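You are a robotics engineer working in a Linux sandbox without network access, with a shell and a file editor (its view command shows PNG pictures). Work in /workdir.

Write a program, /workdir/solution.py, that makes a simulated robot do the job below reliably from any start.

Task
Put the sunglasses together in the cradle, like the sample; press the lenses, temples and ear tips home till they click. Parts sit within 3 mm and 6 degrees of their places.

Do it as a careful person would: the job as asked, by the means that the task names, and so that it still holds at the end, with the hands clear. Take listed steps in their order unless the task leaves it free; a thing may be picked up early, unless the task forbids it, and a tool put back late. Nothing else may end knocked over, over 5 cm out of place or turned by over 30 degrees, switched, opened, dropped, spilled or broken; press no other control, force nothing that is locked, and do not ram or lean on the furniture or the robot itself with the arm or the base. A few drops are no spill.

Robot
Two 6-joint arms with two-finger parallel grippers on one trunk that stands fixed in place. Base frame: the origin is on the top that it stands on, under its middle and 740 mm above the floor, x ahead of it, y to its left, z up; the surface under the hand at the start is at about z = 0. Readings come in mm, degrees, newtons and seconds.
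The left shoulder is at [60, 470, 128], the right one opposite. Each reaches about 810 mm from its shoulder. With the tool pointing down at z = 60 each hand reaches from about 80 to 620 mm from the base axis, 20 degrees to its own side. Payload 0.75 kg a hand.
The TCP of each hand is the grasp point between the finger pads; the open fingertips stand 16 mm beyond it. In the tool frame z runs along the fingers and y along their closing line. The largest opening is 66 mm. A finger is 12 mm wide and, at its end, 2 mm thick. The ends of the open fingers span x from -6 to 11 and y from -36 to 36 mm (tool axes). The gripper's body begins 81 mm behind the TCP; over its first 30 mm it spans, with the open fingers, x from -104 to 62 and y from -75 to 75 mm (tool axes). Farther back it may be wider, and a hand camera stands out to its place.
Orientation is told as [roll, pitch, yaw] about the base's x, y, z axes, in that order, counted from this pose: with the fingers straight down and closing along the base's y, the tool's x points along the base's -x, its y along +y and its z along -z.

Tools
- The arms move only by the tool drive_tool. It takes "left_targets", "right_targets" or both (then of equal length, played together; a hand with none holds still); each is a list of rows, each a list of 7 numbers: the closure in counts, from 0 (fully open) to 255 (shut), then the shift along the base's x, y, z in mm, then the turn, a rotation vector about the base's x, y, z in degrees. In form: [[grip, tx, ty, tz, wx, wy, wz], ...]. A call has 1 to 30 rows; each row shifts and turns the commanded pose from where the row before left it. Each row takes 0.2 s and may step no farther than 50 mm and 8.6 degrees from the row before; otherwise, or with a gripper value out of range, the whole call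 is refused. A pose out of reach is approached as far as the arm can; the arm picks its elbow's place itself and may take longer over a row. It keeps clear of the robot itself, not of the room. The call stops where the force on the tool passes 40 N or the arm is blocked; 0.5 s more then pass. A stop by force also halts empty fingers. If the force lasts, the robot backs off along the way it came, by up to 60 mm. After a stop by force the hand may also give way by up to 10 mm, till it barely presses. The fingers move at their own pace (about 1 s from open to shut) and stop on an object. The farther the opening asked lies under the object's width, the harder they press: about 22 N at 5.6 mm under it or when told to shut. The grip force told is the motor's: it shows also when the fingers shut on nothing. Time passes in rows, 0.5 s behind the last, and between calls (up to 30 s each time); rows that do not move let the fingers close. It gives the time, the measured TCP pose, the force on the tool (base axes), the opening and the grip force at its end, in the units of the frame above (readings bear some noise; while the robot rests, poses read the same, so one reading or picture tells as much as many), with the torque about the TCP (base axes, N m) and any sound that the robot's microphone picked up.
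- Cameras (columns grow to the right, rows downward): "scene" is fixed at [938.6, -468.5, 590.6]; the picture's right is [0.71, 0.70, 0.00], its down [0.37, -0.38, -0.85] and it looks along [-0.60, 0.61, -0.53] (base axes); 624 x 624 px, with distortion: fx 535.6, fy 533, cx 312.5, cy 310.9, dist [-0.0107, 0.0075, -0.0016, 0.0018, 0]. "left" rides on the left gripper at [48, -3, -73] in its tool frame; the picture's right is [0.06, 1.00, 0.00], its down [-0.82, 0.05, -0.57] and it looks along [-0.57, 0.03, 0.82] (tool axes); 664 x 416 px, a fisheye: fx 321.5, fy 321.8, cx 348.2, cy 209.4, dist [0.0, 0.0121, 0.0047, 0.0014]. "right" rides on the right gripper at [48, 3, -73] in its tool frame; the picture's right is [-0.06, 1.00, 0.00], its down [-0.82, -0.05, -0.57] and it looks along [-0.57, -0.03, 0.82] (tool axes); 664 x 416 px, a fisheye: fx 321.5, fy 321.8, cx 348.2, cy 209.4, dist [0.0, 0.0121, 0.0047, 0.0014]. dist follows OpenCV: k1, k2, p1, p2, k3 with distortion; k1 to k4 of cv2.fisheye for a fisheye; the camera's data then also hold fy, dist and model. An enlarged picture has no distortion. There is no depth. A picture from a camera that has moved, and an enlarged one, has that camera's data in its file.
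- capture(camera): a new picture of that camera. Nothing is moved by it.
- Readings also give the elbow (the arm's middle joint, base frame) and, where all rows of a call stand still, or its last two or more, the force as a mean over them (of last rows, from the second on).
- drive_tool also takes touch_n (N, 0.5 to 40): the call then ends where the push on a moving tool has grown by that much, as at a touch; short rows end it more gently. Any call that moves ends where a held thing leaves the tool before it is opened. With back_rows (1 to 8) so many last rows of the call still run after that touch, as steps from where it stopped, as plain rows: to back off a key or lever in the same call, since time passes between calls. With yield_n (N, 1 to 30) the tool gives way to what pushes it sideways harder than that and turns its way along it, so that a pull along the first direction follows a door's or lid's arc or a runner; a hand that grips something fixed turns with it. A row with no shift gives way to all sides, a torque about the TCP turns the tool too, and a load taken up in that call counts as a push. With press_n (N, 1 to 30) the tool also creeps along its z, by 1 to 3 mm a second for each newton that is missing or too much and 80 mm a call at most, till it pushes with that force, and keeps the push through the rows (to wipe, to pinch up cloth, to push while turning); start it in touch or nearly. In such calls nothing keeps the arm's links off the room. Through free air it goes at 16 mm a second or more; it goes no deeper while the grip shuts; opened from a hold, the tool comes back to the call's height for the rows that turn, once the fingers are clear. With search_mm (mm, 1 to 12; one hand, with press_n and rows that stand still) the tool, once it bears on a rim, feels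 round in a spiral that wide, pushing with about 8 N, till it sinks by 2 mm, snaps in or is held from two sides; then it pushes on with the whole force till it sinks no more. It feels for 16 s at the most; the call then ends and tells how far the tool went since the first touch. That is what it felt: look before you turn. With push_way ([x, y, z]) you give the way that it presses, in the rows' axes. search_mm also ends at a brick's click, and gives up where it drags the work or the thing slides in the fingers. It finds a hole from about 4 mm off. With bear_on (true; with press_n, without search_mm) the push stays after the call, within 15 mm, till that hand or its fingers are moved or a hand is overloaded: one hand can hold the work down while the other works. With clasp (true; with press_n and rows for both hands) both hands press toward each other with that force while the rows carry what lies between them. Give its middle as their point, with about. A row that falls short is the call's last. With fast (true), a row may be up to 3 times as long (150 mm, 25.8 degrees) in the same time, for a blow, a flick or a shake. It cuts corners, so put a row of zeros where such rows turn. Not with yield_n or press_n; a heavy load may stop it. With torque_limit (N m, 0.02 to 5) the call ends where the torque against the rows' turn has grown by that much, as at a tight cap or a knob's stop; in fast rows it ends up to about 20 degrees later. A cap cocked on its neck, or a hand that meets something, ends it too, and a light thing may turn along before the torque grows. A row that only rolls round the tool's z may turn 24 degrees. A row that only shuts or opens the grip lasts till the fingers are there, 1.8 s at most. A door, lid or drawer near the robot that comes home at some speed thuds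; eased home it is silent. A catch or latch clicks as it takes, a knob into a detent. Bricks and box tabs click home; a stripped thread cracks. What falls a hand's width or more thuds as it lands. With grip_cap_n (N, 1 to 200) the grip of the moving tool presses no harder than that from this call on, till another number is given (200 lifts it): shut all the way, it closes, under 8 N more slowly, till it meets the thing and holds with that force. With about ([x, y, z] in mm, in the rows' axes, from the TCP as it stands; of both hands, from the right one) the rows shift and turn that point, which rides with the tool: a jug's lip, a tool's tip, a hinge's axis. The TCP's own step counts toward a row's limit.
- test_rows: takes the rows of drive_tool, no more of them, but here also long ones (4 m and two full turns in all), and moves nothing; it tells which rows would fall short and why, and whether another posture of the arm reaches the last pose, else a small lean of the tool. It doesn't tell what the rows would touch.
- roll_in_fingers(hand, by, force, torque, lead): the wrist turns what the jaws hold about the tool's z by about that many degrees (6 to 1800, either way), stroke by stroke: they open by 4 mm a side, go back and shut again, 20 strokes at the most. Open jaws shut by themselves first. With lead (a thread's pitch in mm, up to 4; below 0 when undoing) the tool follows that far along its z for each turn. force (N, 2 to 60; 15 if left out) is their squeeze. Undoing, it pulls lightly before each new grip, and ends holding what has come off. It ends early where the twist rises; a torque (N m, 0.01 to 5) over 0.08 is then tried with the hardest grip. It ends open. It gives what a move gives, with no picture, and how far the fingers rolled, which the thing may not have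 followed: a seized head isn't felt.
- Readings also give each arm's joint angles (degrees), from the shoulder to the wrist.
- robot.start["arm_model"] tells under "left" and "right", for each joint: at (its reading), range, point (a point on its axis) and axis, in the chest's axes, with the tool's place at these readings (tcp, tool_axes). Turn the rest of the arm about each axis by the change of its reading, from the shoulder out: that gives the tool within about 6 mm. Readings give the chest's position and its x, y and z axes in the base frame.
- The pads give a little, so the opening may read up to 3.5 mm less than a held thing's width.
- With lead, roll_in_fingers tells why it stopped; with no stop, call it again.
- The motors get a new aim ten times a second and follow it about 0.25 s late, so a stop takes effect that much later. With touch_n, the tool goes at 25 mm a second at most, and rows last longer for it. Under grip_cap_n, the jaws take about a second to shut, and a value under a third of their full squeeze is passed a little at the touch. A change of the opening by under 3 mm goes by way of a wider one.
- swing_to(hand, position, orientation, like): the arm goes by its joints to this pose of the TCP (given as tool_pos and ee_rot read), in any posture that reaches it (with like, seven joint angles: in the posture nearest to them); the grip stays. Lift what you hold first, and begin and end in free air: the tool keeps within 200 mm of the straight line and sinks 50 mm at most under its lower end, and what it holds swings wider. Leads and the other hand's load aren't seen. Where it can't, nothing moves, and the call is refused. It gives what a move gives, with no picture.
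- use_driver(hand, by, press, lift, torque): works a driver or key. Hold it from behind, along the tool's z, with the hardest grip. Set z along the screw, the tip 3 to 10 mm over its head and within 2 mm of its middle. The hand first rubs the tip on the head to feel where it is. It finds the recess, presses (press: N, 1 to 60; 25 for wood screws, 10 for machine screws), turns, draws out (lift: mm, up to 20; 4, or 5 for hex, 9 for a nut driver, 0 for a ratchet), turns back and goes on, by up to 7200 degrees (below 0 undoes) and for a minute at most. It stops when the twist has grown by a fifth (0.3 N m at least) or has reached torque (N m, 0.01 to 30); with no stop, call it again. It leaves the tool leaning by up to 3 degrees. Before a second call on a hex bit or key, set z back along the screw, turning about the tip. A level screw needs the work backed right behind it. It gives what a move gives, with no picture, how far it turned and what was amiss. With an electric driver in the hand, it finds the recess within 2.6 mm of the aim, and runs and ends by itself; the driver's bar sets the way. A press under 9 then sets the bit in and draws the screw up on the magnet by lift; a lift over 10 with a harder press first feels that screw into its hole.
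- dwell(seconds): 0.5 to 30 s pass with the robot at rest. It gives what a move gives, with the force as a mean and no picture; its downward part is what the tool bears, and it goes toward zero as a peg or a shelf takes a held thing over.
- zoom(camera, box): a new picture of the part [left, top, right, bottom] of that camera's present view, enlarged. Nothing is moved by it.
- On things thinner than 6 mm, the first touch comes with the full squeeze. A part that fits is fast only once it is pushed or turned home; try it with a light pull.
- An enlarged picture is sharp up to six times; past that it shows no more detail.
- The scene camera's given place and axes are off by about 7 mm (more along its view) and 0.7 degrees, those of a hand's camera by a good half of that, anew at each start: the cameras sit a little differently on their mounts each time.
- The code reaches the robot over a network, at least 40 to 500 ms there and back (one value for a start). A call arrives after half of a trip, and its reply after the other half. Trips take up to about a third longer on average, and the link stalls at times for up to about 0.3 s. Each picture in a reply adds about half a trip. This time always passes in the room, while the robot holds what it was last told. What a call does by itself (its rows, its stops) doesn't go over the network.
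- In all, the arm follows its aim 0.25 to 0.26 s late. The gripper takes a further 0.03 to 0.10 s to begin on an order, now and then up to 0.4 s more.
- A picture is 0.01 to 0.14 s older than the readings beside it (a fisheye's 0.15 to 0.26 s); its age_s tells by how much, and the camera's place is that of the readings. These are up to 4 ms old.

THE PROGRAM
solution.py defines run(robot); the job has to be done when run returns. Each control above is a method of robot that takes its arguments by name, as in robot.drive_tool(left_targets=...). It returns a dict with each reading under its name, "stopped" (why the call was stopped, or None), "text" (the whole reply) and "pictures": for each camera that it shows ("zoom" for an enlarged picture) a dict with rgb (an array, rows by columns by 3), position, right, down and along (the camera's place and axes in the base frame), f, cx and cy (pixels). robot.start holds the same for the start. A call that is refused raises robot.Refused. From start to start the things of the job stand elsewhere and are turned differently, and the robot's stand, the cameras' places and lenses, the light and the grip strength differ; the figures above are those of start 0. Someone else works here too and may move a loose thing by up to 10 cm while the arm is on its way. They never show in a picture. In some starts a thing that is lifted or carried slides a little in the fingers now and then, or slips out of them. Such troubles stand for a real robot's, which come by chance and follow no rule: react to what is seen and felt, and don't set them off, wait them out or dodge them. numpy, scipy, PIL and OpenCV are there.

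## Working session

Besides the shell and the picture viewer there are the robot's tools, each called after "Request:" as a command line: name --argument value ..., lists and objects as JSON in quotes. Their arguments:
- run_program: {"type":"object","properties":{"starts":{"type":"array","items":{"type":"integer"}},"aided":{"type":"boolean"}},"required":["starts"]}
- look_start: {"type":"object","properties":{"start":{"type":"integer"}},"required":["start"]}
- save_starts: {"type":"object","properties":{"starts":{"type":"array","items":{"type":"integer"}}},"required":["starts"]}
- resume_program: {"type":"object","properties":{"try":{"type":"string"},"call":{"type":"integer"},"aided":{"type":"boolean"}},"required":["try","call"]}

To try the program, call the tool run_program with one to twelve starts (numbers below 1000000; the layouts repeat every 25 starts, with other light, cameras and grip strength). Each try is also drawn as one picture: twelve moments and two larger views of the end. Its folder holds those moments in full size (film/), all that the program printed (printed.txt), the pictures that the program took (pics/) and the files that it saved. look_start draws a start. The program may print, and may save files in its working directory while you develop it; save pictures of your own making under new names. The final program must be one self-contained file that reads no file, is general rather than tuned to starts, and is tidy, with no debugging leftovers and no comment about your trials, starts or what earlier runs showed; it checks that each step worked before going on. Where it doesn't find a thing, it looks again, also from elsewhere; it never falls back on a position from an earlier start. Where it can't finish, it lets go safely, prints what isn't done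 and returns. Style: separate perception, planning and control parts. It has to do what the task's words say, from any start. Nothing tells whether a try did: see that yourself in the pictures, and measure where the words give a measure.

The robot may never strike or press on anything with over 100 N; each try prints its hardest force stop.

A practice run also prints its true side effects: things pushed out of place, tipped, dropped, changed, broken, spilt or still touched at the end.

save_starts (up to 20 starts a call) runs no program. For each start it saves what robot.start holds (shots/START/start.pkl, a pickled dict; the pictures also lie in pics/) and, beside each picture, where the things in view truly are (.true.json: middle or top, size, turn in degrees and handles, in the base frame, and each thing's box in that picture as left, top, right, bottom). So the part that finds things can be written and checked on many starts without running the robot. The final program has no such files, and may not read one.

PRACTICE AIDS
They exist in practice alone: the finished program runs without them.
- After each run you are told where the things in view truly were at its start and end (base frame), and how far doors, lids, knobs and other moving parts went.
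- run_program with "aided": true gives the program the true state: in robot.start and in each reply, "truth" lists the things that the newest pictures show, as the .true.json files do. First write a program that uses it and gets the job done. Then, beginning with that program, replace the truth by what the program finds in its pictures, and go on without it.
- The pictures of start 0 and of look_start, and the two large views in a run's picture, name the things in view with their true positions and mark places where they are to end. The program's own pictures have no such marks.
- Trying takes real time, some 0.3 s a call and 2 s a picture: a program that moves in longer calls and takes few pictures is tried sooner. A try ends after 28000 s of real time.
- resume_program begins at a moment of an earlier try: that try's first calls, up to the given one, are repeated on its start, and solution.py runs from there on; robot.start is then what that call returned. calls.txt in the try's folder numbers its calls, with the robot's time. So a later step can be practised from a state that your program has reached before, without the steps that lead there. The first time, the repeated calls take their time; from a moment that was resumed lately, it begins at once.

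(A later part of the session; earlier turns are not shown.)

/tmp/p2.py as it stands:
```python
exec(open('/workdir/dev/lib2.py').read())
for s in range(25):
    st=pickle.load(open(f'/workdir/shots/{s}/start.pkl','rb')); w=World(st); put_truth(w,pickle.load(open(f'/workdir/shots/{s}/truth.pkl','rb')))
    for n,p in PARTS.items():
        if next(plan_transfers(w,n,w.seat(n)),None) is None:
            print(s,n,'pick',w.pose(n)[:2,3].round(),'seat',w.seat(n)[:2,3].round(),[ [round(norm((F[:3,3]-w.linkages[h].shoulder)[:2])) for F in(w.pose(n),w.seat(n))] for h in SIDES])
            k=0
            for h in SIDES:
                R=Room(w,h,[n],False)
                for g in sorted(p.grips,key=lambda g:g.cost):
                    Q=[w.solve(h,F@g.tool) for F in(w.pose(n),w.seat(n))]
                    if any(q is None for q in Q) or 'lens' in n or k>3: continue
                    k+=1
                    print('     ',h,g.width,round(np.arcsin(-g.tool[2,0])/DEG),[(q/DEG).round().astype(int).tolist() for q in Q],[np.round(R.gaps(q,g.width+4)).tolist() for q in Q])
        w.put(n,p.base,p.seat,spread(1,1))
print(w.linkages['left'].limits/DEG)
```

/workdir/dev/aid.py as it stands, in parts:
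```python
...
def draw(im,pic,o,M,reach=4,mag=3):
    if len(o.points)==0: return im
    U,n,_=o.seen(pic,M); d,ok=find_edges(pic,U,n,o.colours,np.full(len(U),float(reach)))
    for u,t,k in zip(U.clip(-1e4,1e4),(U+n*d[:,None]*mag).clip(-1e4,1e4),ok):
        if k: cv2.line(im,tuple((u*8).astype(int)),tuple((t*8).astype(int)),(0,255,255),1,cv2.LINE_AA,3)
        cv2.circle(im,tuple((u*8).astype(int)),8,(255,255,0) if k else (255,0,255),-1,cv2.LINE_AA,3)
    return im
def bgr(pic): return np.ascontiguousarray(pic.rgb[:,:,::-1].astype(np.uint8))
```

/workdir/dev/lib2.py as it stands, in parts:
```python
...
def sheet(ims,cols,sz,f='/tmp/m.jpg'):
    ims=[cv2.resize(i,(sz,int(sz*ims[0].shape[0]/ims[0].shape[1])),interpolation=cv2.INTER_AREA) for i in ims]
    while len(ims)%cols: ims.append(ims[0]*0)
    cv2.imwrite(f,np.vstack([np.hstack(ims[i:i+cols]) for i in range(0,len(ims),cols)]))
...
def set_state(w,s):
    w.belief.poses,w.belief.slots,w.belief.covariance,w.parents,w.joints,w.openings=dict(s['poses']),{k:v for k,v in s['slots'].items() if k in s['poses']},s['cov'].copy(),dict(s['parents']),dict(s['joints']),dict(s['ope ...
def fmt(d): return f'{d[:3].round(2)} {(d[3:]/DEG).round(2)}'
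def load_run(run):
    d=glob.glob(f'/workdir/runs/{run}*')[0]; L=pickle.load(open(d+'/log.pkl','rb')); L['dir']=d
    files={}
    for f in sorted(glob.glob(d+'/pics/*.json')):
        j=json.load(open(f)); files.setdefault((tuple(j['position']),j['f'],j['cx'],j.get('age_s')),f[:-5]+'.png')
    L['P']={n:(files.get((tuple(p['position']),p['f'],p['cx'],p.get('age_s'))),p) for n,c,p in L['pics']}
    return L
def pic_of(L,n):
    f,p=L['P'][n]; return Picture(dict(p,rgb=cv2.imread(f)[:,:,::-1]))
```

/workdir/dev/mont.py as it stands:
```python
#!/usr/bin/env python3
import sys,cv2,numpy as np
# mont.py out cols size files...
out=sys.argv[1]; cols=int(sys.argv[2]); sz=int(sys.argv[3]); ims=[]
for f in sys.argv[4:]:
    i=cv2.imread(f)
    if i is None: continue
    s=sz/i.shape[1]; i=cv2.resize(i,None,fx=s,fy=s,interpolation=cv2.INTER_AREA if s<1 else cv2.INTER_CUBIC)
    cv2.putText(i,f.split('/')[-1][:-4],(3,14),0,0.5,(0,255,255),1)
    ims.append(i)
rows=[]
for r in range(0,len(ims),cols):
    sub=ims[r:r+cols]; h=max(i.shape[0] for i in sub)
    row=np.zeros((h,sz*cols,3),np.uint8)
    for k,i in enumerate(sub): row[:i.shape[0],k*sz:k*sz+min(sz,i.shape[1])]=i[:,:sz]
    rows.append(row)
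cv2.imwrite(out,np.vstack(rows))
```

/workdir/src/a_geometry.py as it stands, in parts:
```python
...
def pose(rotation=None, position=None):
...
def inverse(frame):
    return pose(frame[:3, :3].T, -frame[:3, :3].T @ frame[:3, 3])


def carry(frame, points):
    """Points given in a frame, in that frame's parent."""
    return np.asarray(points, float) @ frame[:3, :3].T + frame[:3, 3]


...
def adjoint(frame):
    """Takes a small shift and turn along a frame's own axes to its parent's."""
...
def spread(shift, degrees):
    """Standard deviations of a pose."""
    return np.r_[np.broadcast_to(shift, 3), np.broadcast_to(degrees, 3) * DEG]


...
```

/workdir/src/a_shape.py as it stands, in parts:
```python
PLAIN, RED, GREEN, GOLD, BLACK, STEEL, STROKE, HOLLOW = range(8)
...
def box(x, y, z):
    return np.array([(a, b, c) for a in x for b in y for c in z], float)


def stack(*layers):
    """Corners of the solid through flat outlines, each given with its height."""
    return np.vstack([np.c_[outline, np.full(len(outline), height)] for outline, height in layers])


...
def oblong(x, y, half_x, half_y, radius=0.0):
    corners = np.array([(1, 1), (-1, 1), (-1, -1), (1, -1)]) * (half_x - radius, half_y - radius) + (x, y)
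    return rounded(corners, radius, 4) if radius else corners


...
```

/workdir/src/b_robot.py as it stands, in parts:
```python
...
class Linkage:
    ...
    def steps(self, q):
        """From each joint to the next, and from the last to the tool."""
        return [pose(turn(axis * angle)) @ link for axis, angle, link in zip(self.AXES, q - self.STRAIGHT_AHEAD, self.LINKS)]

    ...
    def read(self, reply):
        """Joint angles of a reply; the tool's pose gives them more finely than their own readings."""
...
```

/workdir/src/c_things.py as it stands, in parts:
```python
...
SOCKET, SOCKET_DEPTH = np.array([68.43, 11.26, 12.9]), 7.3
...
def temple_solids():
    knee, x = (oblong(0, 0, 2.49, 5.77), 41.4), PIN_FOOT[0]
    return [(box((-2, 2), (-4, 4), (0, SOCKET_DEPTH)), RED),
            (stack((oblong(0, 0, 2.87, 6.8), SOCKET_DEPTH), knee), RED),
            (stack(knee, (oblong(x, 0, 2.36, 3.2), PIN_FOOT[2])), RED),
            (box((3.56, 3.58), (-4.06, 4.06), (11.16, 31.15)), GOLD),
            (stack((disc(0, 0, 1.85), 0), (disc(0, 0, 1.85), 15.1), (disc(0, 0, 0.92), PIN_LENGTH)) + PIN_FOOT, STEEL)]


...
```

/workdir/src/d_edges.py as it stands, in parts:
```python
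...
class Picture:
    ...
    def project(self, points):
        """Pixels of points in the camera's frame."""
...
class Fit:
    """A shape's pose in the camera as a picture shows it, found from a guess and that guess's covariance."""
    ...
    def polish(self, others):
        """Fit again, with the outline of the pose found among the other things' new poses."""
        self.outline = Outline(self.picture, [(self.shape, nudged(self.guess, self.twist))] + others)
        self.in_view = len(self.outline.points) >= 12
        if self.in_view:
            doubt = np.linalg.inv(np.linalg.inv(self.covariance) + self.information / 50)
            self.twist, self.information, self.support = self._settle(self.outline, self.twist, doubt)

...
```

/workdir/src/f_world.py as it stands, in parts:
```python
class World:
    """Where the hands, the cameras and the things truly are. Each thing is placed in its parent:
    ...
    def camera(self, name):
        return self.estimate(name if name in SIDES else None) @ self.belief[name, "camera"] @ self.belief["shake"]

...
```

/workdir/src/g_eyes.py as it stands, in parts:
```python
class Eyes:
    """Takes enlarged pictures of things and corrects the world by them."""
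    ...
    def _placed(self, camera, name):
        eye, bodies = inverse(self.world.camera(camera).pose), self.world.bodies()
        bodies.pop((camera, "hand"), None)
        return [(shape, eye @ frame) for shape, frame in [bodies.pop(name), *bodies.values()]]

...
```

```bash
cd /workdir; grep -v "^   settle\|^      step" runs/016_start19/printed.txt | cut -c1-200 | head -90; ls runs/016_start19/ | tr '\n' ' '
```

```text
[-0.03 -1.97  1.2 ] [-0.8  0.2  0.1]
  [162] EXTRA ['heard: snap'] None
[-0.13 -1.4   0.77] [-0.4  0.1 -0.1]
push (0, 0, -3) moved [-0.19  0.55 -0.59] dq [-0.07 -0.03  0.15  0.22 -0.05  0.01] lag [0.07 0.96 0.52 0.1  0.35 0.02] tau [0.   1.73 1.03 0.07 0.15 0.  ] [1.79, -3.26, 7.19] [-0.09, -0.06, -0.01]
push (0, 0, -7) moved [-0.23  0.8  -0.66] dq [-0.09 -0.03  0.15  0.31  0.01  0.03] lag [0.09 1.48 0.89 0.27 0.61 0.06] tau [0.   4.04 2.4  0.16 0.36 0.  ] [2.73, -5.53, 10.93] [-0.09, 0.06, 0.07]
push (0, 0, 0) moved [-0.46  0.77 -0.27] dq [-0.1  -0.17  0.34  0.26 -0.16 -0.01] lag [ 0.1   0.17 -0.34 -0.26  0.16  0.01] tau [0. 0. 0. 0. 0. 0.] [4.09, -6.28, 4.1] [0.22, 0.09, 0.0]
  [167] look left: left temple 0.90 n205 [ 0.14 -0.39 -0.02] [-0.4 -0.2 -0.1]; frame 0.95 n60 [ 0.13 -1.26 -0.  ] [-0.1  0.  -0.2]
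OFF [ 0.08 -1.61  0.47] [-0.9  0.  -0.3] sd [0.25 0.69 0.34] [0.7 0.3 0.8] None
  [171] look left: left temple 0.69 n153 [-0.5  -0.39  0.05] [ 0.2 -0.1 -0.2]; frame 0.78 n113 [-0.41 -0.11  0.19] [ 0.  -0.  -0.1]
[-0.   -0.16 -0.05] [ 0.3 -0.1 -0.1]
CHECKPOINT done 171
PICK right temple left [[-0.0, -1.0, 0.0, -0.0], [-0.97, 0.0, 0.26, -0.8], [-0.26, 0.0, -0.97, 35.8], [0.0, 0.0, 0.0, 1.0]]
  [175] look left: frame 0.89 n244 [-0.05  0.14  0.31] [-0.1 -0.1 -0.1]
  [178] look left: right temple 0.72 n169 [ 0.17 -0.13 -0.14] [ 0.   0.  -0.2]
[0.29 0.48 0.3 ] [0.2 0.2 0.5]
  [182] look left: right temple 0.72 n235 [-0.14 -0.1   0.01] [-0.2 -0.   0. ]
[0.19 0.31 0.21] [0.2 0.1 0.3]
  [186] look left: right temple 0.85 n260 [ 0.11 -0.15  0.2 ] [-0.   0.1  0.1]
width 5.3 32.6
  [189] look left: right temple 0.67 n237 [-0.2   0.09  0.01] [-0.4 -0.1  0.8]
in hand [ 0.37  0.37 -0.93] [ 0.8 -0.1 -1.4]
  [192] look left: right temple 0.73 n241 [-0.   -0.09 -0.05] [-0.2 -0.1  0.4]
in hand [ 0.41  0.39 -0.88] [ 1.  -0.  -1.8]
  [195] look left: right temple 0.81 n196 [ 0.02 -1.4  -0.16] [-1.3 -0.2  0.7]; frame 0.92 n176 [ 0.17 -0.54 -0.28] [-0.1  0.2  0.1]
in hand [ 0.47  1.28 -0.73] [ 2.3  0.2 -2.4]
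CHECKPOINT holding right temple 195
  [197] look scene: right temple 0.54 n46 [-1.06  8.36 -5.24] [ 0.3  0.3 -0.1]
  [199] look left: right temple 0.79 n240 [-0.28 -0.53  0.44] [0.  0.2 1.8]
  [207] look left: right temple 0.86 n222 [ 0.26 -0.77 -0.26] [-0.8 -0.2 -1.1]; frame 0.94 n133 [-0.14 -0.16  0.03] [-0. -0. -0.]
OFF [ 0.01 -0.56 10.19] [-0.9 -0.2 -0.8] sd [0.23 0.38 0.33] [0.4 0.3 0.7] None
CHECKPOINT over 207
[0.33 2.7  6.7 ] [ 0.6 -0.2 -0. ]
[0.22 3.24 6.51] [ 1.  -0.2 -0. ]
push (0, 0, -3) moved [-0.01  0.17 -0.  ] dq [ 0.    0.01 -0.04  0.    0.09 -0.  ] lag [-0.    0.9   0.71  0.19  0.27  0.02] tau [0.   1.7  1.05 0.03 0.2  0.  ] [0.09, -1.31, 6.72] [-0.03, -0.03, 0.08
push (0, 0, -7) moved [ 0.15  0.38 -0.09] dq [-0.01  0.01 -0.01  0.1   0.1   0.01] lag [0.01 1.42 1.06 0.19 0.67 0.03] tau [0.   3.96 2.45 0.06 0.46 0.  ] [0.75, -3.27, 10.68] [-0.07, 0.04, 0.03]
push (0, 0, 0) moved [-0.02  0.89  0.49] dq [ 0.05 -0.02 -0.13 -0.07  0.41  0.13] lag [-0.05  0.02  0.13  0.07 -0.41 -0.13] tau [0. 0. 0. 0. 0. 0.] [-1.24, 2.99, 0.07] [-0.05, -0.06, 0.06]
  [214] look left: right temple 0.80 n222 [0.05 0.31 0.03] [ 0.3 -0.  -0.3]; frame 0.93 n138 [0.41 0.42 0.16] [-0.2 -0.2  0.7]
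OFF [-0.12  1.5   7.  ] [ 1.  -0.2 -0.9] sd [0.24 0.52 0.33] [0.6 0.3 0.7] None
  [218] look left: right temple 0.01! n146 [0.01 0.13 0.18] [-1.1  0.1 -0. ]; frame 0.93 n179 [ 0.02 -0.08  0.29] [-0.1 -0.   0.1]
[0. 0. 0.] [0. 0. 0.]
CHECKPOINT done 218
PICK left ear tip left [[0.25, -0.97, -0.07, 0.21], [-0.93, -0.26, 0.25, -0.77], [-0.26, 0.0, -0.97, 27.8], [0.0, 0.0, 0.0, 1.0]]
  [222] look left: left temple 0.70 n56 [-0.32  0.18 -0.02] [-0.2  0.3  0.1]
  [225] look left: left ear tip 0.98 n133 [ 0.4   0.74 -0.56] [0.2 0.1 0.3]
[0.23 0.31 0.26] [0.2 0.2 0.4]
  [229] look left: left ear tip 1.00 n235 [0.02 0.16 0.01] [0.1 0.1 0.1]
[0.17 0.24 0.2 ] [0.1 0.1 0.2]
  [233] look left: left ear tip 0.94 n226 [ 0.02  0.28 -0.15] [ 0.2  0.1 -0. ]
width 9.0 33.1
  [236] look left: left ear tip 1.00 n103 [-0.2   0.62 -0.06] [ 0.1 -0.6  0. ]
in hand [-0.14 -0.22 -0.48] [-0.1  0.8  0.2]
  [239] look left: left ear tip 1.00 n100 [-0.02 -0.06  0.21] [ 0.2  0.1 -0.1]
in hand [-0.15 -0.13 -0.69] [-0.3  0.6  0.3]
  [242] look left: left ear tip 1.00 n63 [-0.   -0.01 -0.15] [-0.1 -0.   0.2]; left temple 0.67 n36 [ 0.03 -0.02  0.01] [-0.1 -0.   0. ]
in hand [-0.14 -0.13 -0.53] [-0.2  0.6  0.1]
CHECKPOINT holding left ear tip 242
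  [244] look scene: left ear tip 1.00 n21 [ 2.8   1.62 -3.92] [-0.1 -0.2  0.2]
  [246] look left: left ear tip 0.97 n75 [ 0.13 -0.45  0.74] [0.5 0.1 0.3]
  [252] look left: left ear tip 1.00 n101 [-0.04  0.04 -0.06] [-0.1  0.1 -0.1]; left temple 0.82 n44 [0.05 0.13 0.09] [ 0. -0.  0.]
OFF [ 0.14  0.51 19.97] [-0.8 -0.1 -0.1] sd [0.28 0.46 0.59] [0.5 0.3 0.9] None
CHECKPOINT over 252
  [255] look left: left ear tip 1.00 n97 [-0.01  0.06 -0.09] [-0.1  0.  -0.1]; left temple 0.87 n52 [-0.    0.03  0.06] [ 0.1 -0.2  0.1]
OFF [-0.15 -0.13 11.76] [-0.1  0.   0.1] sd [0.27 0.46 0.59] [0.5 0.3 0.9] [5.9, -11.6, 3.6]
[-0.26  0.61  6.47] [0.3 0.1 0. ]
[-0.49  1.61  5.47] [0.7 0.1 0.1]
push (0, 0, -3) moved [-0.13  0.25 -0.41] dq [ 0.   -0.    0.07 -0.   -0.    0.  ] lag [-0.    0.93  0.6   0.12  0.32  0.02] tau [0.   1.73 1.07 0.01 0.17 0.  ] [1.85, -3.62, 8.03] [0.08, 0.01, 0.04]
  [259] EXTRA ['heard: snap'] None
push (0, 0, -7) moved [-0.92  2.31 -4.71] dq [-0.01  0.35  0.13  0.11  0.48  0.01] lag [0.01 1.1  0.93 0.08 0.18 0.03] tau [0.   4.05 2.49 0.03 0.39 0.  ] [-1.51, 2.62, 6.02] [-0.14, 0.03, 0.01]
push (0, 0, 0) moved [-0.28  1.24 -4.5 ] dq [0.   0.35 0.14 0.08 0.15 0.03] lag [-0.   -0.35 -0.14 -0.08 -0.15 -0.03] tau [0. 0. 0. 0. 0. 0.] [0.04, -0.29, -0.97] [-0.1, 0.04, 0.05]
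  [262] look left: left ear tip 1.00 n99 [-0.05  0.04 -0.09] [-0.1  0.   0. ]; left temple 0.97 n35 [-0.41 -0.08 -0.05] [ 0.  -0.1 -0. ]
OFF [-0.17  0.42  1.05] [-0.   0.2  0. ] sd [0.27 0.61 0.6 ] [0.5 0.3 0.9] None
  [266] look left: left ear tip 1.00 n150 [-0.34  1.07  0.1 ] [-0.5  0.1 -0.6]; left temple hidden
[-0.13  0.32  0.13] [-0.5  0.1 -0.4]
CHECKPOINT done 266
PICK right ear tip left [[-0.0, -1.0, 0.0, -0.0], [-0.97, 0.0, 0.26, -0.8], [-0.26, 0.0, -0.97, 27.8], [0.0, 0.0, 0.0, 1.0]]
  [270] look left: right temple 0.09! n82 [-0.87  0.01 -0.08] [ 0.  -0.4 -0.2]
  [273] look left: right ear tip 0.95 n128 [0.22 1.64 0.06] [0.2 0.2 0.1]
[0.22 0.29 0.22] [0.2 0.2 0.4]
  [277] look left: right ear tip 1.00 n216 [0.12 0.41 0.11] [ 0.1  0.  -0. ]
[0.16 0.23 0.19] [0.1 0.1 0.2]
  [281] look left: right ear tip 0.94 n206 [0.28 0.1  0.14] [ 0.1  0.  -0.1]
width 9.0 32.7
  [284] look left: right ear tip 1.00 n98 [-0.85  0.05 -0.35] [-0.1  0.1 -0.1]
in hand [-0.12 -0.33  0.49] [ 0.2  0.1 -0.1]
  [287] look left: right ear tip 1.00 n99 [-0.05  0.01  0.18] [0.2 0.  0.1]
in hand [-0.08 -0.3   0.32] [ 0.   0.  -0.2]
  [290] look left: right ear tip 1.00 n63 [ 0.05 -0.01 -0.13] [-0.1 -0.1 -0. ]; right temple 0.00! n42 [ 0.  0. -0.] [0. 0. 0.]
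in hand [-0.11 -0.3   0.44] [ 0.1  0.1 -0.2]
CHECKPOINT holding right ear tip 290
  [292] look scene: right ear tip 1.00 n21 [ 0.09 -0.43  0.47] [ 0.1 -0.   0. ]
calls.txt ck_171.pkl ck_195.pkl ck_207.pkl ck_218.pkl ck_242.pkl ck_252.pkl ck_266.pkl ck_290.pkl ck_303.pkl ck_317.pkl film film.png log.pkl ov_0167.jpg ov_0171.jpg ov_0175.jpg ov_0178.jpg ov_0182.jpg ov_0186.jpg ov_0189.jpg ov_0192.jpg ov_0195.jpg ov_0197.jpg ov_0199.jpg ov_0207.jpg ov_0214.jpg ov_0218.jpg ov_0222.jpg ov_0225.jpg ov_0229.jpg ov_0233.jpg ov_0236.jpg ov_0239.jpg ov_0242.jpg ov_0244.jpg ov_0246.jpg ov_0252.jpg ov_0255.jpg ov_0262.jpg ov_0266.jpg ov_0270.jpg ov_0273.jpg ov_0277.jpg ov_0281.jpg ov_0284.jpg ov_0287.jpg ov_0290.jpg ov_0292.jpg ov_0294.jpg ov_0303.jpg ov_0306.jpg ov_0313.jpg ov_0317.jpg pics printed.txt solution.py 
```

```bash
cd /workdir; cat > /tmp/t2.py <<'E'
exec(open('/workdir/dev/lib2.py').read())
L=load_run('016')
ims=[]
for n in (197,199,207,214):
    ims.append(bgr(pic_of(L,n)))
for n in (197,199,207,214):
    ims.append(cv2.imread(L['dir']+f'/ov_{n:04d}.jpg'))
sheet(ims,4,500)
E
python3 /tmp/t2.py
```

```text
(no output)
```

View /tmp/m.jpg

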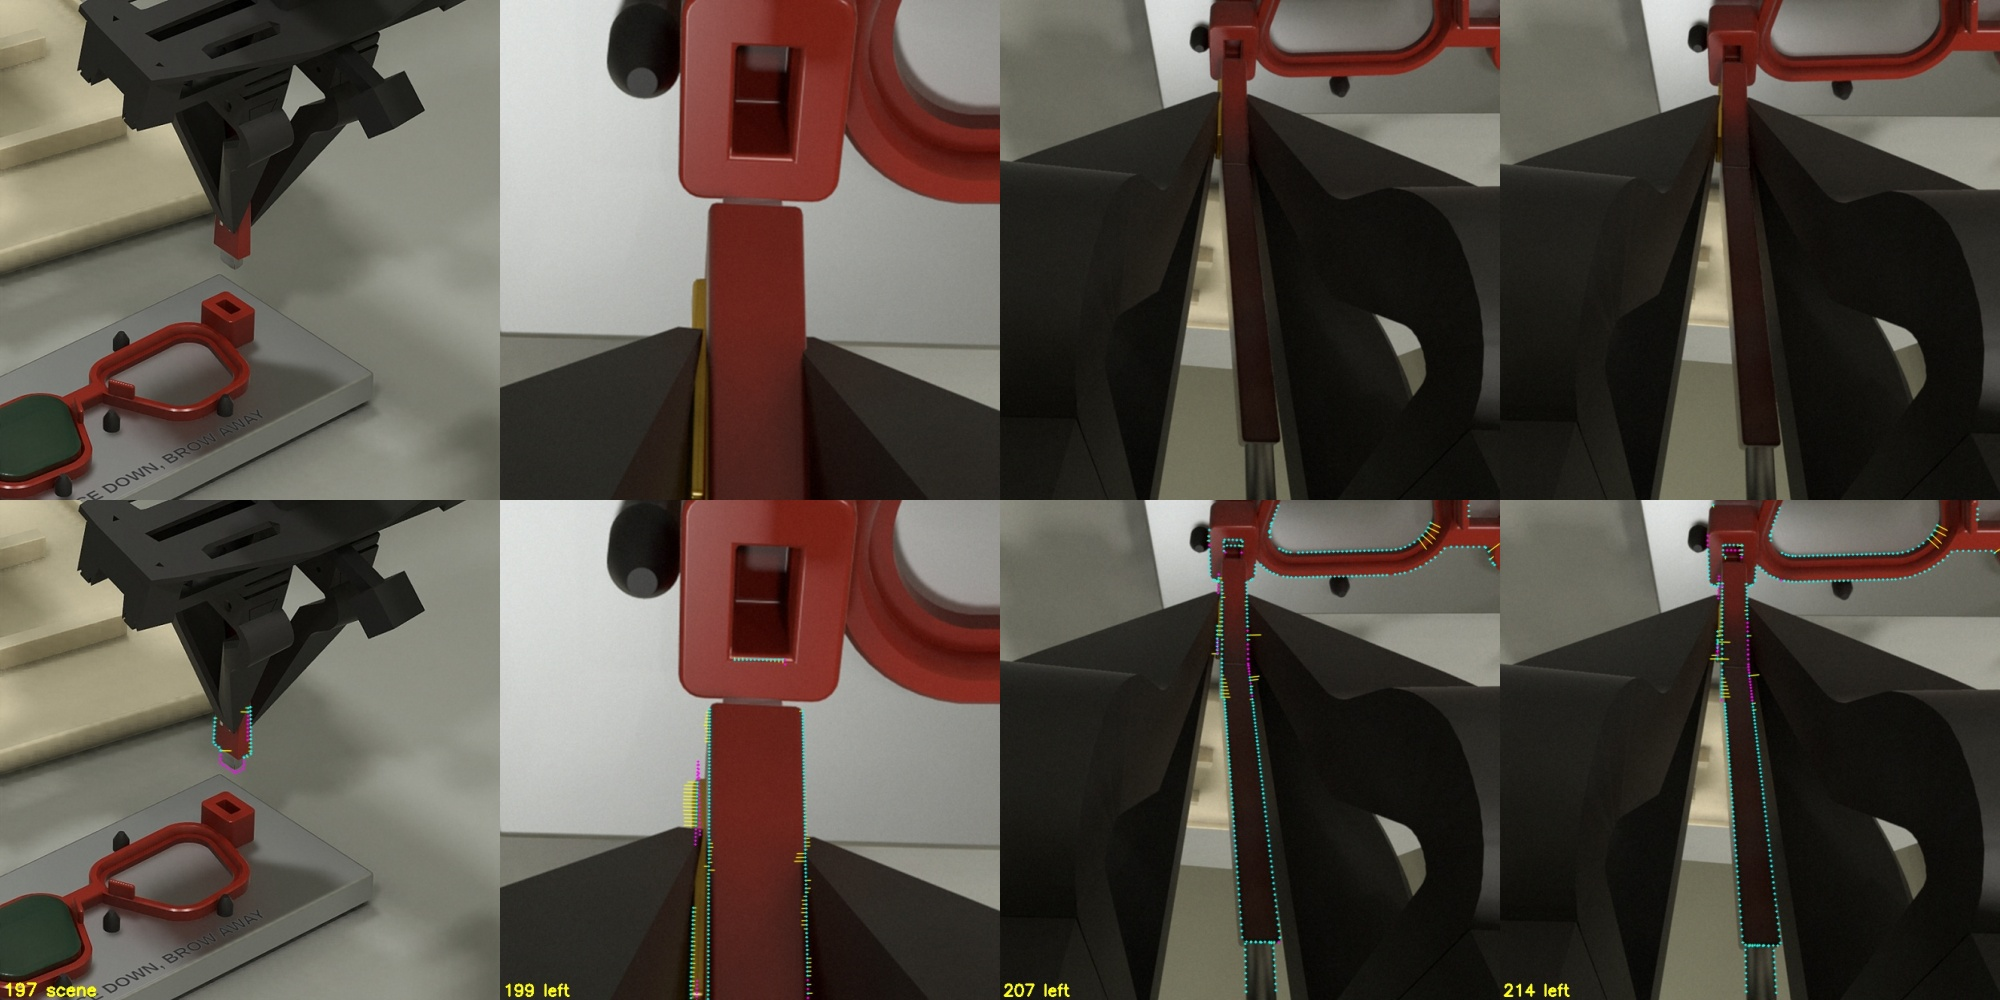

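```bash
cd /workdir
python3 /tmp/p2.py | cut -c1-170; cat > /tmp/t2.py <<'E'
exec(open('/workdir/dev/lib2.py').read())
L=load_run('016')
im=bgr(pic_of(L,197))[250:400,240:390]
im2=cv2.imread(L['dir']+f'/ov_0197.jpg')[250:400,240:390]
cv2.imwrite('/tmp/m.jpg',np.hstack([cv2.resize(i,None,fx=4,fy=4,interpolation=cv2.INTER_CUBIC) for i in (im,im2)]))
E
python3 /tmp/t2.py
```

```text
0 left lens pick [ 354. -172.] seat [443. 135.] [[706, 509], [419, 716]]
1 right temple pick [ 39. 327.] seat [224. -42.] [[145, 538], [797, 458]]
      left 5.5 0 [[-100, -31, 156, 0, 55, 105], [-72, 41, 60, 0, 78, -105]] [[12.0, 2.0], [9.0, 57.0]]
      left 5.5 0 [[-97, -30, 155, 0, 55, -72], [-73, 42, 59, 0, 79, 74]] [[12.0, 2.0], [9.0, 57.0]]
      left 5.5 15 [[-81, -24, 152, -14, 61, 132], [-78, 46, 53, 14, 87, -112]] [[14.0, 5.0], [8.0, 57.0]]
      left 5.5 -15 [[-122, -30, 157, 18, 57, 72], [-66, 39, 66, -15, 73, -95]] [[14.0, 2.0], [9.0, 57.0]]
5 left temple pick [325. 180.] seat [496. -56.] [[393, 684], [702, 601]]
      left 5.5 30 [[-40, 32, 84, -14, 91, 153], [-45, 64, 22, -18, 70, 37]] [[15.0, 4.0], [8.0, 66.0]]
      left 5.5 -30 [[-40, 33, 82, -14, 91, -26], [-45, 60, 30, -18, 66, -141]] [[15.0, 14.0], [9.0, 42.0]]
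      left 5.5 45 [[-37, 42, 72, -20, 107, 154], [-43, 50, 55, -39, 43, 59]] [[15.0, -15.0], [8.0, 56.0]]
      left 5.5 -45 [[-37, 44, 70, -20, 107, -26], [-42, 50, 57, -40, 42, -120]] [[13.0, 0.0], [9.0, 22.0]]
7 left lens pick [ 423. -291.] seat [419.  79.] [[843, 531], [405, 656]]
7 right lens pick [ 405. -377.] seat [454.  18.] [[915, 600], [357, 628]]
8 right temple pick [299. 254.] seat [497. -88.] [[322, 709], [762, 580]]
      left 13 45 [[-48, 33, 90, 10, 102, -168], [-47, 54, 48, -29, 40, 42]] [[10.0, 18.0], [8.0, 6.0]]
      left 13 -45 [[-49, 34, 88, 10, 102, 12], [-46, 53, 51, -30, 39, -136]] [[11.0, 12.0], [9.0, -22.0]]
      left 13 60 [[-49, 43, 80, 12, 116, -168], [-45, 50, 65, -71, 26, 84]] [[10.0, 3.0], [9.0, -28.0]]
      left 13 -60 [[-49, 44, 79, 12, 116, 12], [-45, 50, 66, -74, 25, -93]] [[11.0, -14.0], [9.0, -28.0]]
8 right ear tip pick [374. 294.] seat [496. -85.] [[360, 706], [826, 581]]
      left 10 45 [[-39, 38, 81, 17, 103, -159], [-46, 50, 40, -24, 51, 35]] [[5.0, 23.0], [5.0, 2.0]]
      left 10 45 [[-34, 40, 77, 9, 107, -168], [-50, 46, 48, -8, 42, 12]] [[5.0, 20.0], [5.0, 3.0]]
      left 10 45 [[-30, 41, 76, 1, 108, -178], [-54, 46, 47, 12, 43, -17]] [[5.0, 20.0], [5.0, 24.0]]
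      left 10 45 [[-26, 41, 76, -6, 108, 172], [-58, 52, 38, 26, 53, -39]] [[5.0, 20.0], [5.0, 18.0]]
10 frame pick [ 229. -300.] seat [377. 142.] [[788, 456], [240, 689]]
      right 16.7 -45 [[6, 19, 119, 31, 79, 29], [81, 65, 30, -45, 78, -95]] [[3.0, 12.0], [8.0, -17.0]]
      right 16.7 45 [[7, 18, 120, 31, 79, -151], [81, 66, 28, -45, 79, 84]] [[2.0, 34.0], [8.0, -12.0]]
10 left lens pick [ 354. -194.] seat [412. 143.] [[726, 481], [403, 707]]
10 right lens pick [ 366. -281.] seat [342. 139.] [[811, 435], [360, 671]]
11 frame pick [ 362. -313.] seat [454. -22.] [[839, 630], [340, 597]]
      right 16.7 0 [[15, 9, 118, 0, 53, 88], [56, 55, 37, 0, 87, -90]] [[10.0, 99.0], [5.0, 76.0]]
      right 16.7 0 [[16, 9, 118, 0, 53, -91], [55, 55, 37, 0, 87, 89]] [[10.0, 99.0], [5.0, 80.0]]
      right 16.7 -15 [[29, 11, 117, 19, 50, 90], [48, 59, 33, -15, 87, -98]] [[17.0, 61.0], [6.0, 73.0]]
      right 16.7 15 [[30, 11, 116, 19, 51, -89], [47, 59, 31, -15, 87, 81]] [[16.0, 81.0], [5.0, 83.0]]
11 left lens pick [ 432. -337.] seat [482. -42.] [[889, 664], [395, 601]]
11 right lens pick [ 453. -422.] seat [424.  -3.] [[975, 597], [396, 592]]
11 left temple pick [352. 193.] seat [504. -70.] [[402, 699], [725, 598]]
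      left 13 -30 [[-28, 14, 114, -38, 52, -76], [-54, 63, 25, 11, 64, 158]] [[10.0, -4.0], [9.0, 37.0]]
      left 13 -45 [[-21, 18, 117, -57, 58, -56], [-55, 49, 58, 28, 33, 141]] [[8.0, -14.0], [9.0, 6.0]]
      left 13 45 [[-22, 17, 117, -56, 58, 122], [-55, 50, 56, 27, 34, -38]] [[9.0, -14.0], [8.0, 25.0]]
      left 13 -60 [[-16, 24, 118, -70, 67, -41], [-56, 46, 73, 81, 20, 88]] [[7.0, -14.0], [9.0, -19.0]]
17 right temple pick [ 118. -341.] seat [172.  45.] [[813, 439], [141, 527]]
      right 5.5 0 [[65, -31, 156, 0, 55, 66], [78, 39, 64, 0, 77, -89]] [[12.0, -7.0], [9.0, 15.0]]
      right 5.5 0 [[67, -32, 156, 0, 56, -112], [77, 39, 64, 0, 77, 90]] [[12.0, -7.0], [9.0, 42.0]]
      right 5.5 15 [[88, -34, 158, -18, 56, 99], [72, 40, 64, 15, 78, -98]] [[8.0, -7.0], [8.0, 51.0]]
      right 5.5 -15 [[48, -22, 152, 13, 61, 41], [84, 40, 63, -15, 79, -80]] [[14.0, 1.0], [9.0, 2.0]]
20 right lens pick [ 136. -303.] seat [137.  -4.] [[776, 481], [184, 472]]
22 frame pick [ -94. -148.] seat [174. -44.] [[637, 526], [357, 441]]
      left 16.7 -15 [[-115, 53, 45, 14, 75, 117], [-91, 29, 87, 16, 58, 107]] [[-61.0, -100.0], [5.0, -31.0]]
      left 16.7 15 [[-114, 54, 42, 13, 76, -62], [-90, 30, 86, 16, 59, -72]] [[-57.0, -87.0], [6.0, -22.0]]
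      left 16.7 -30 [[-119, 48, 59, 31, 63, 103], [-97, 28, 94, 36, 53, 88]] [[-73.0, -115.0], [-18.0, -44.0]]
      left 16.7 30 [[-119, 48, 58, 30, 64, -76], [-96, 28, 93, 36, 54, -90]] [[-69.0, -107.0], [-8.0, -41.0]]
22 right lens pick [ 111. -320.] seat [142. -30.] [[792, 506], [158, 448]]
23 right lens pick [ 39. 322.] seat [180. -54.] [[150, 538], [792, 433]]
23 right temple pick [ 102. -342.] seat [207. -76.] [[813, 565], [135, 421]]
      right 5.5 0 [[71, -33, 157, 0, 56, 77], [69, 20, 97, 0, 63, 34]] [[12.0, -5.0], [9.0, 51.0]]
      right 5.5 0 [[73, -33, 157, 0, 56, -101], [70, 19, 99, 0, 62, -145]] [[12.0, -5.0], [9.0, 51.0]]
      right 5.5 15 [[94, -32, 158, -17, 59, 110], [74, 13, 109, -13, 47, 47]] [[13.0, -5.0], [8.0, 51.0]]
      right 5.5 -15 [[50, -26, 154, 14, 61, 48], [65, 28, 85, 8, 80, 28]] [[14.0, 1.0], [9.0, 57.0]]
24 right lens pick [ 131. -321.] seat [128. -28.] [[794, 502], [165, 448]]
24 right temple pick [104. 302.] seat [ 93. -28.] [[174, 499], [773, 443]]
      left 5.5 0 [[-76, -24, 151, 0, 53, 99], [-86, 34, 74, 0, 72, 21]] [[12.0, 13.0], [9.0, 6.0]]
      left 5.5 0 [[-74, -23, 151, 0, 53, -79], [-86, 32, 76, 0, 71, -159]] [[12.0, 13.0], [9.0, 6.0]]
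      left 5.5 15 [[-59, -19, 149, -16, 58, 125], [-84, 25, 91, -8, 51, 27]] [[14.0, 22.0], [8.0, 9.0]]
      left 5.5 -15 [[-95, -22, 152, 18, 55, 69], [-88, 46, 52, 5, 95, 19]] [[14.0, 11.0], [9.0, 8.0]]
[[-175.  175.]
 [-104.   70.]
 [   2.  178.]
 [-175.  175.]
 [-105.  126.]
 [-175.  175.]]
```

View /tmp/m.jpg

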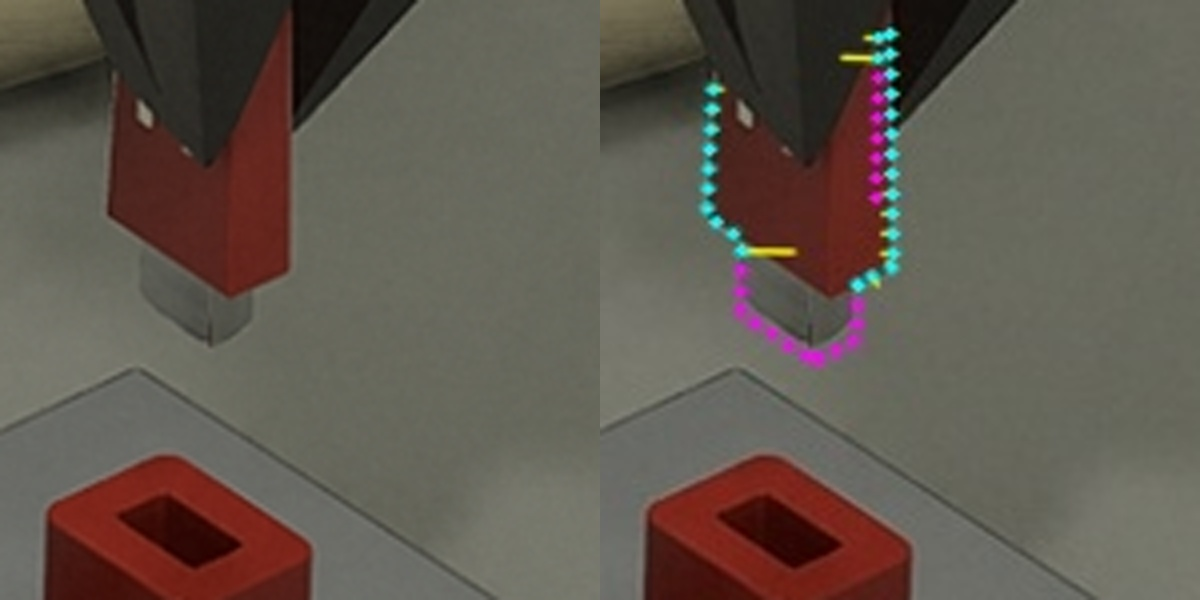

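```bash
cd /workdir; python3 - <<'E'
import re
s=open('src/c_things.py').read()
s=s.replace("""    return [(box((-2, 2), (-4, 4), (0, SOCKET_DEPTH)), RED),""","""    return [(stack((oblong(0, 0, 1, 3), 0.3), (oblong(0, 0, 2, 4), 1.6), (oblong(0, 0, 2, 4), SOCKET_DEPTH)), PLAIN),""")
open('src/c_things.py','w').write(s)
E
cat > /tmp/t3.py <<'E'
exec(open('/workdir/dev/lib2.py').read())
L=load_run('016')
class R: start=L['start']
w=World(L['start']); e=Eyes(R,w); S={s['n']:s for s in L['studies']}
n='right temple'; ims=[]
set_state(w,S[189]['state']); M0=inverse(w.camera('left').pose)@w.pose(n)
for k in (186,189,192,195,199,207,214):
    set_state(w,S[k]['state']); pic=pic_of(L,k)
    placed=e._placed('left',n)
    if k>186: placed[0]=(placed[0][0],M0)
    root=adjoint(pose(None,Z*20))*spread(1,3)
    f=Fit(pic,placed,root@root.T); f.polish(placed[1:])
    print(k,f.support.round(2),fmt(f.twist),fmt(np.sqrt(np.diag(np.linalg.inv(f.information+np.linalg.inv(f.covariance))))))
    im=draw(bgr(pic),pic,f.outline,placed[0][1],4,1)
    u=pic.project(carry(placed[0][1],[0,0,12])); h=int(14/placed[0][1][2,3]*pic.focal[0])
    ims.append(cv2.resize(cv2.getRectSubPix(im,(2*h,2*h),tuple(map(float,u))),(400,400),interpolation=cv2.INTER_CUBIC))
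ims.append(draw(bgr(pic_of(L,192)),pic_of(L,192),f.outline,M0))
sheet(ims,4,450)
E
python3 /tmp/t3.py
```

```text
186 0.86 [ 0.12 -0.08  0.22] [-0.    0.05  0.21] [0.06 0.17 0.07] [0.34 0.06 0.39]
189 0.67 [-0.27  0.15 -0.08] [-0.38 -0.11  1.02] [0.11 0.16 0.07] [0.36 0.08 0.65]
192 0.77 [-0.24  0.09 -0.03] [-0.46 -0.21  1.16] [0.1  0.16 0.06] [0.34 0.07 0.62]
195 0.81 [-0.19 -0.97 -0.17] [-1.52 -0.38  1.69] [0.16 1.   0.08] [0.92 0.11 0.85]
199 0.79 [ 0.04 -1.83  2.61] [-1.67 -0.43 -0.41] [0.04 0.34 0.19] [1.24 0.11 0.31]
207 0.84 [-0.1  -1.9  -0.15] [-2.04 -0.46  1.9 ] [0.11 0.21 0.05] [0.36 0.07 0.61]
214 0.8 [-0.1  -1.66 -0.13] [-1.84 -0.46  1.85] [0.12 0.21 0.05] [0.37 0.08 0.69]
```

View /tmp/m.jpg

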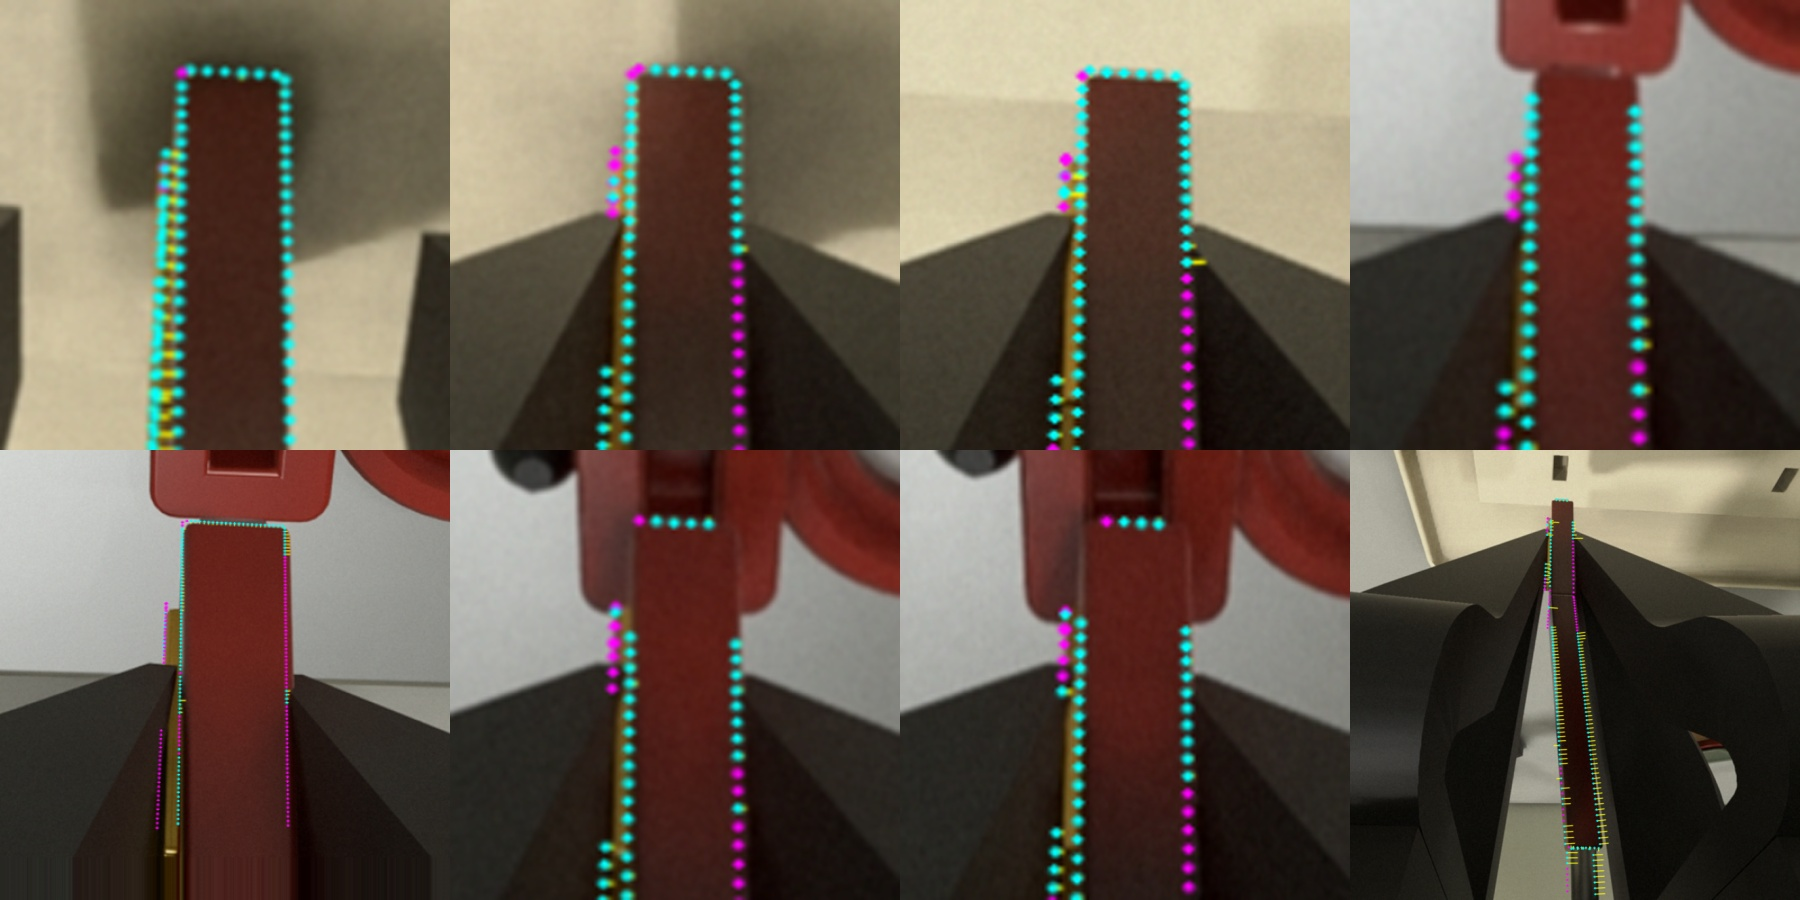

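```bash
cd /workdir; ls runs/008_start4/pics | head -30; ls shots/3 shots/3/pics; python3 dev/mont.py /tmp/m.jpg 4 500 $(for s in 0 1 2 3 5 6 7 8 9 10 11 13; do echo shots/$s/pics/*left.png shots/$s/pics/*right.png; done)
```

```text
000_left.json
000_left.png
000_right.json
000_right.png
000_scene.json
000_scene.png
004_left.json
004_left.png
007_left.json
007_left.png
009_left.json
009_left.png
012_left.json
012_left.png
014_zoom.json
014_zoom.png
016_zoom.json
016_zoom.png
018_zoom.json
018_zoom.png
021_right.json
021_right.png
023_right.json
023_right.png
025_right.json
025_right.png
028_right.json
028_right.png
030_zoom.json
030_zoom.png
shots/3:
pics
start.pkl
truth.pkl

shots/3/pics:
000_left.json
000_left.png
000_left.true.json
000_right.json
000_right.png
000_right.true.json
000_scene.json
000_scene.png
000_scene.true.json
```

View /tmp/m.jpg

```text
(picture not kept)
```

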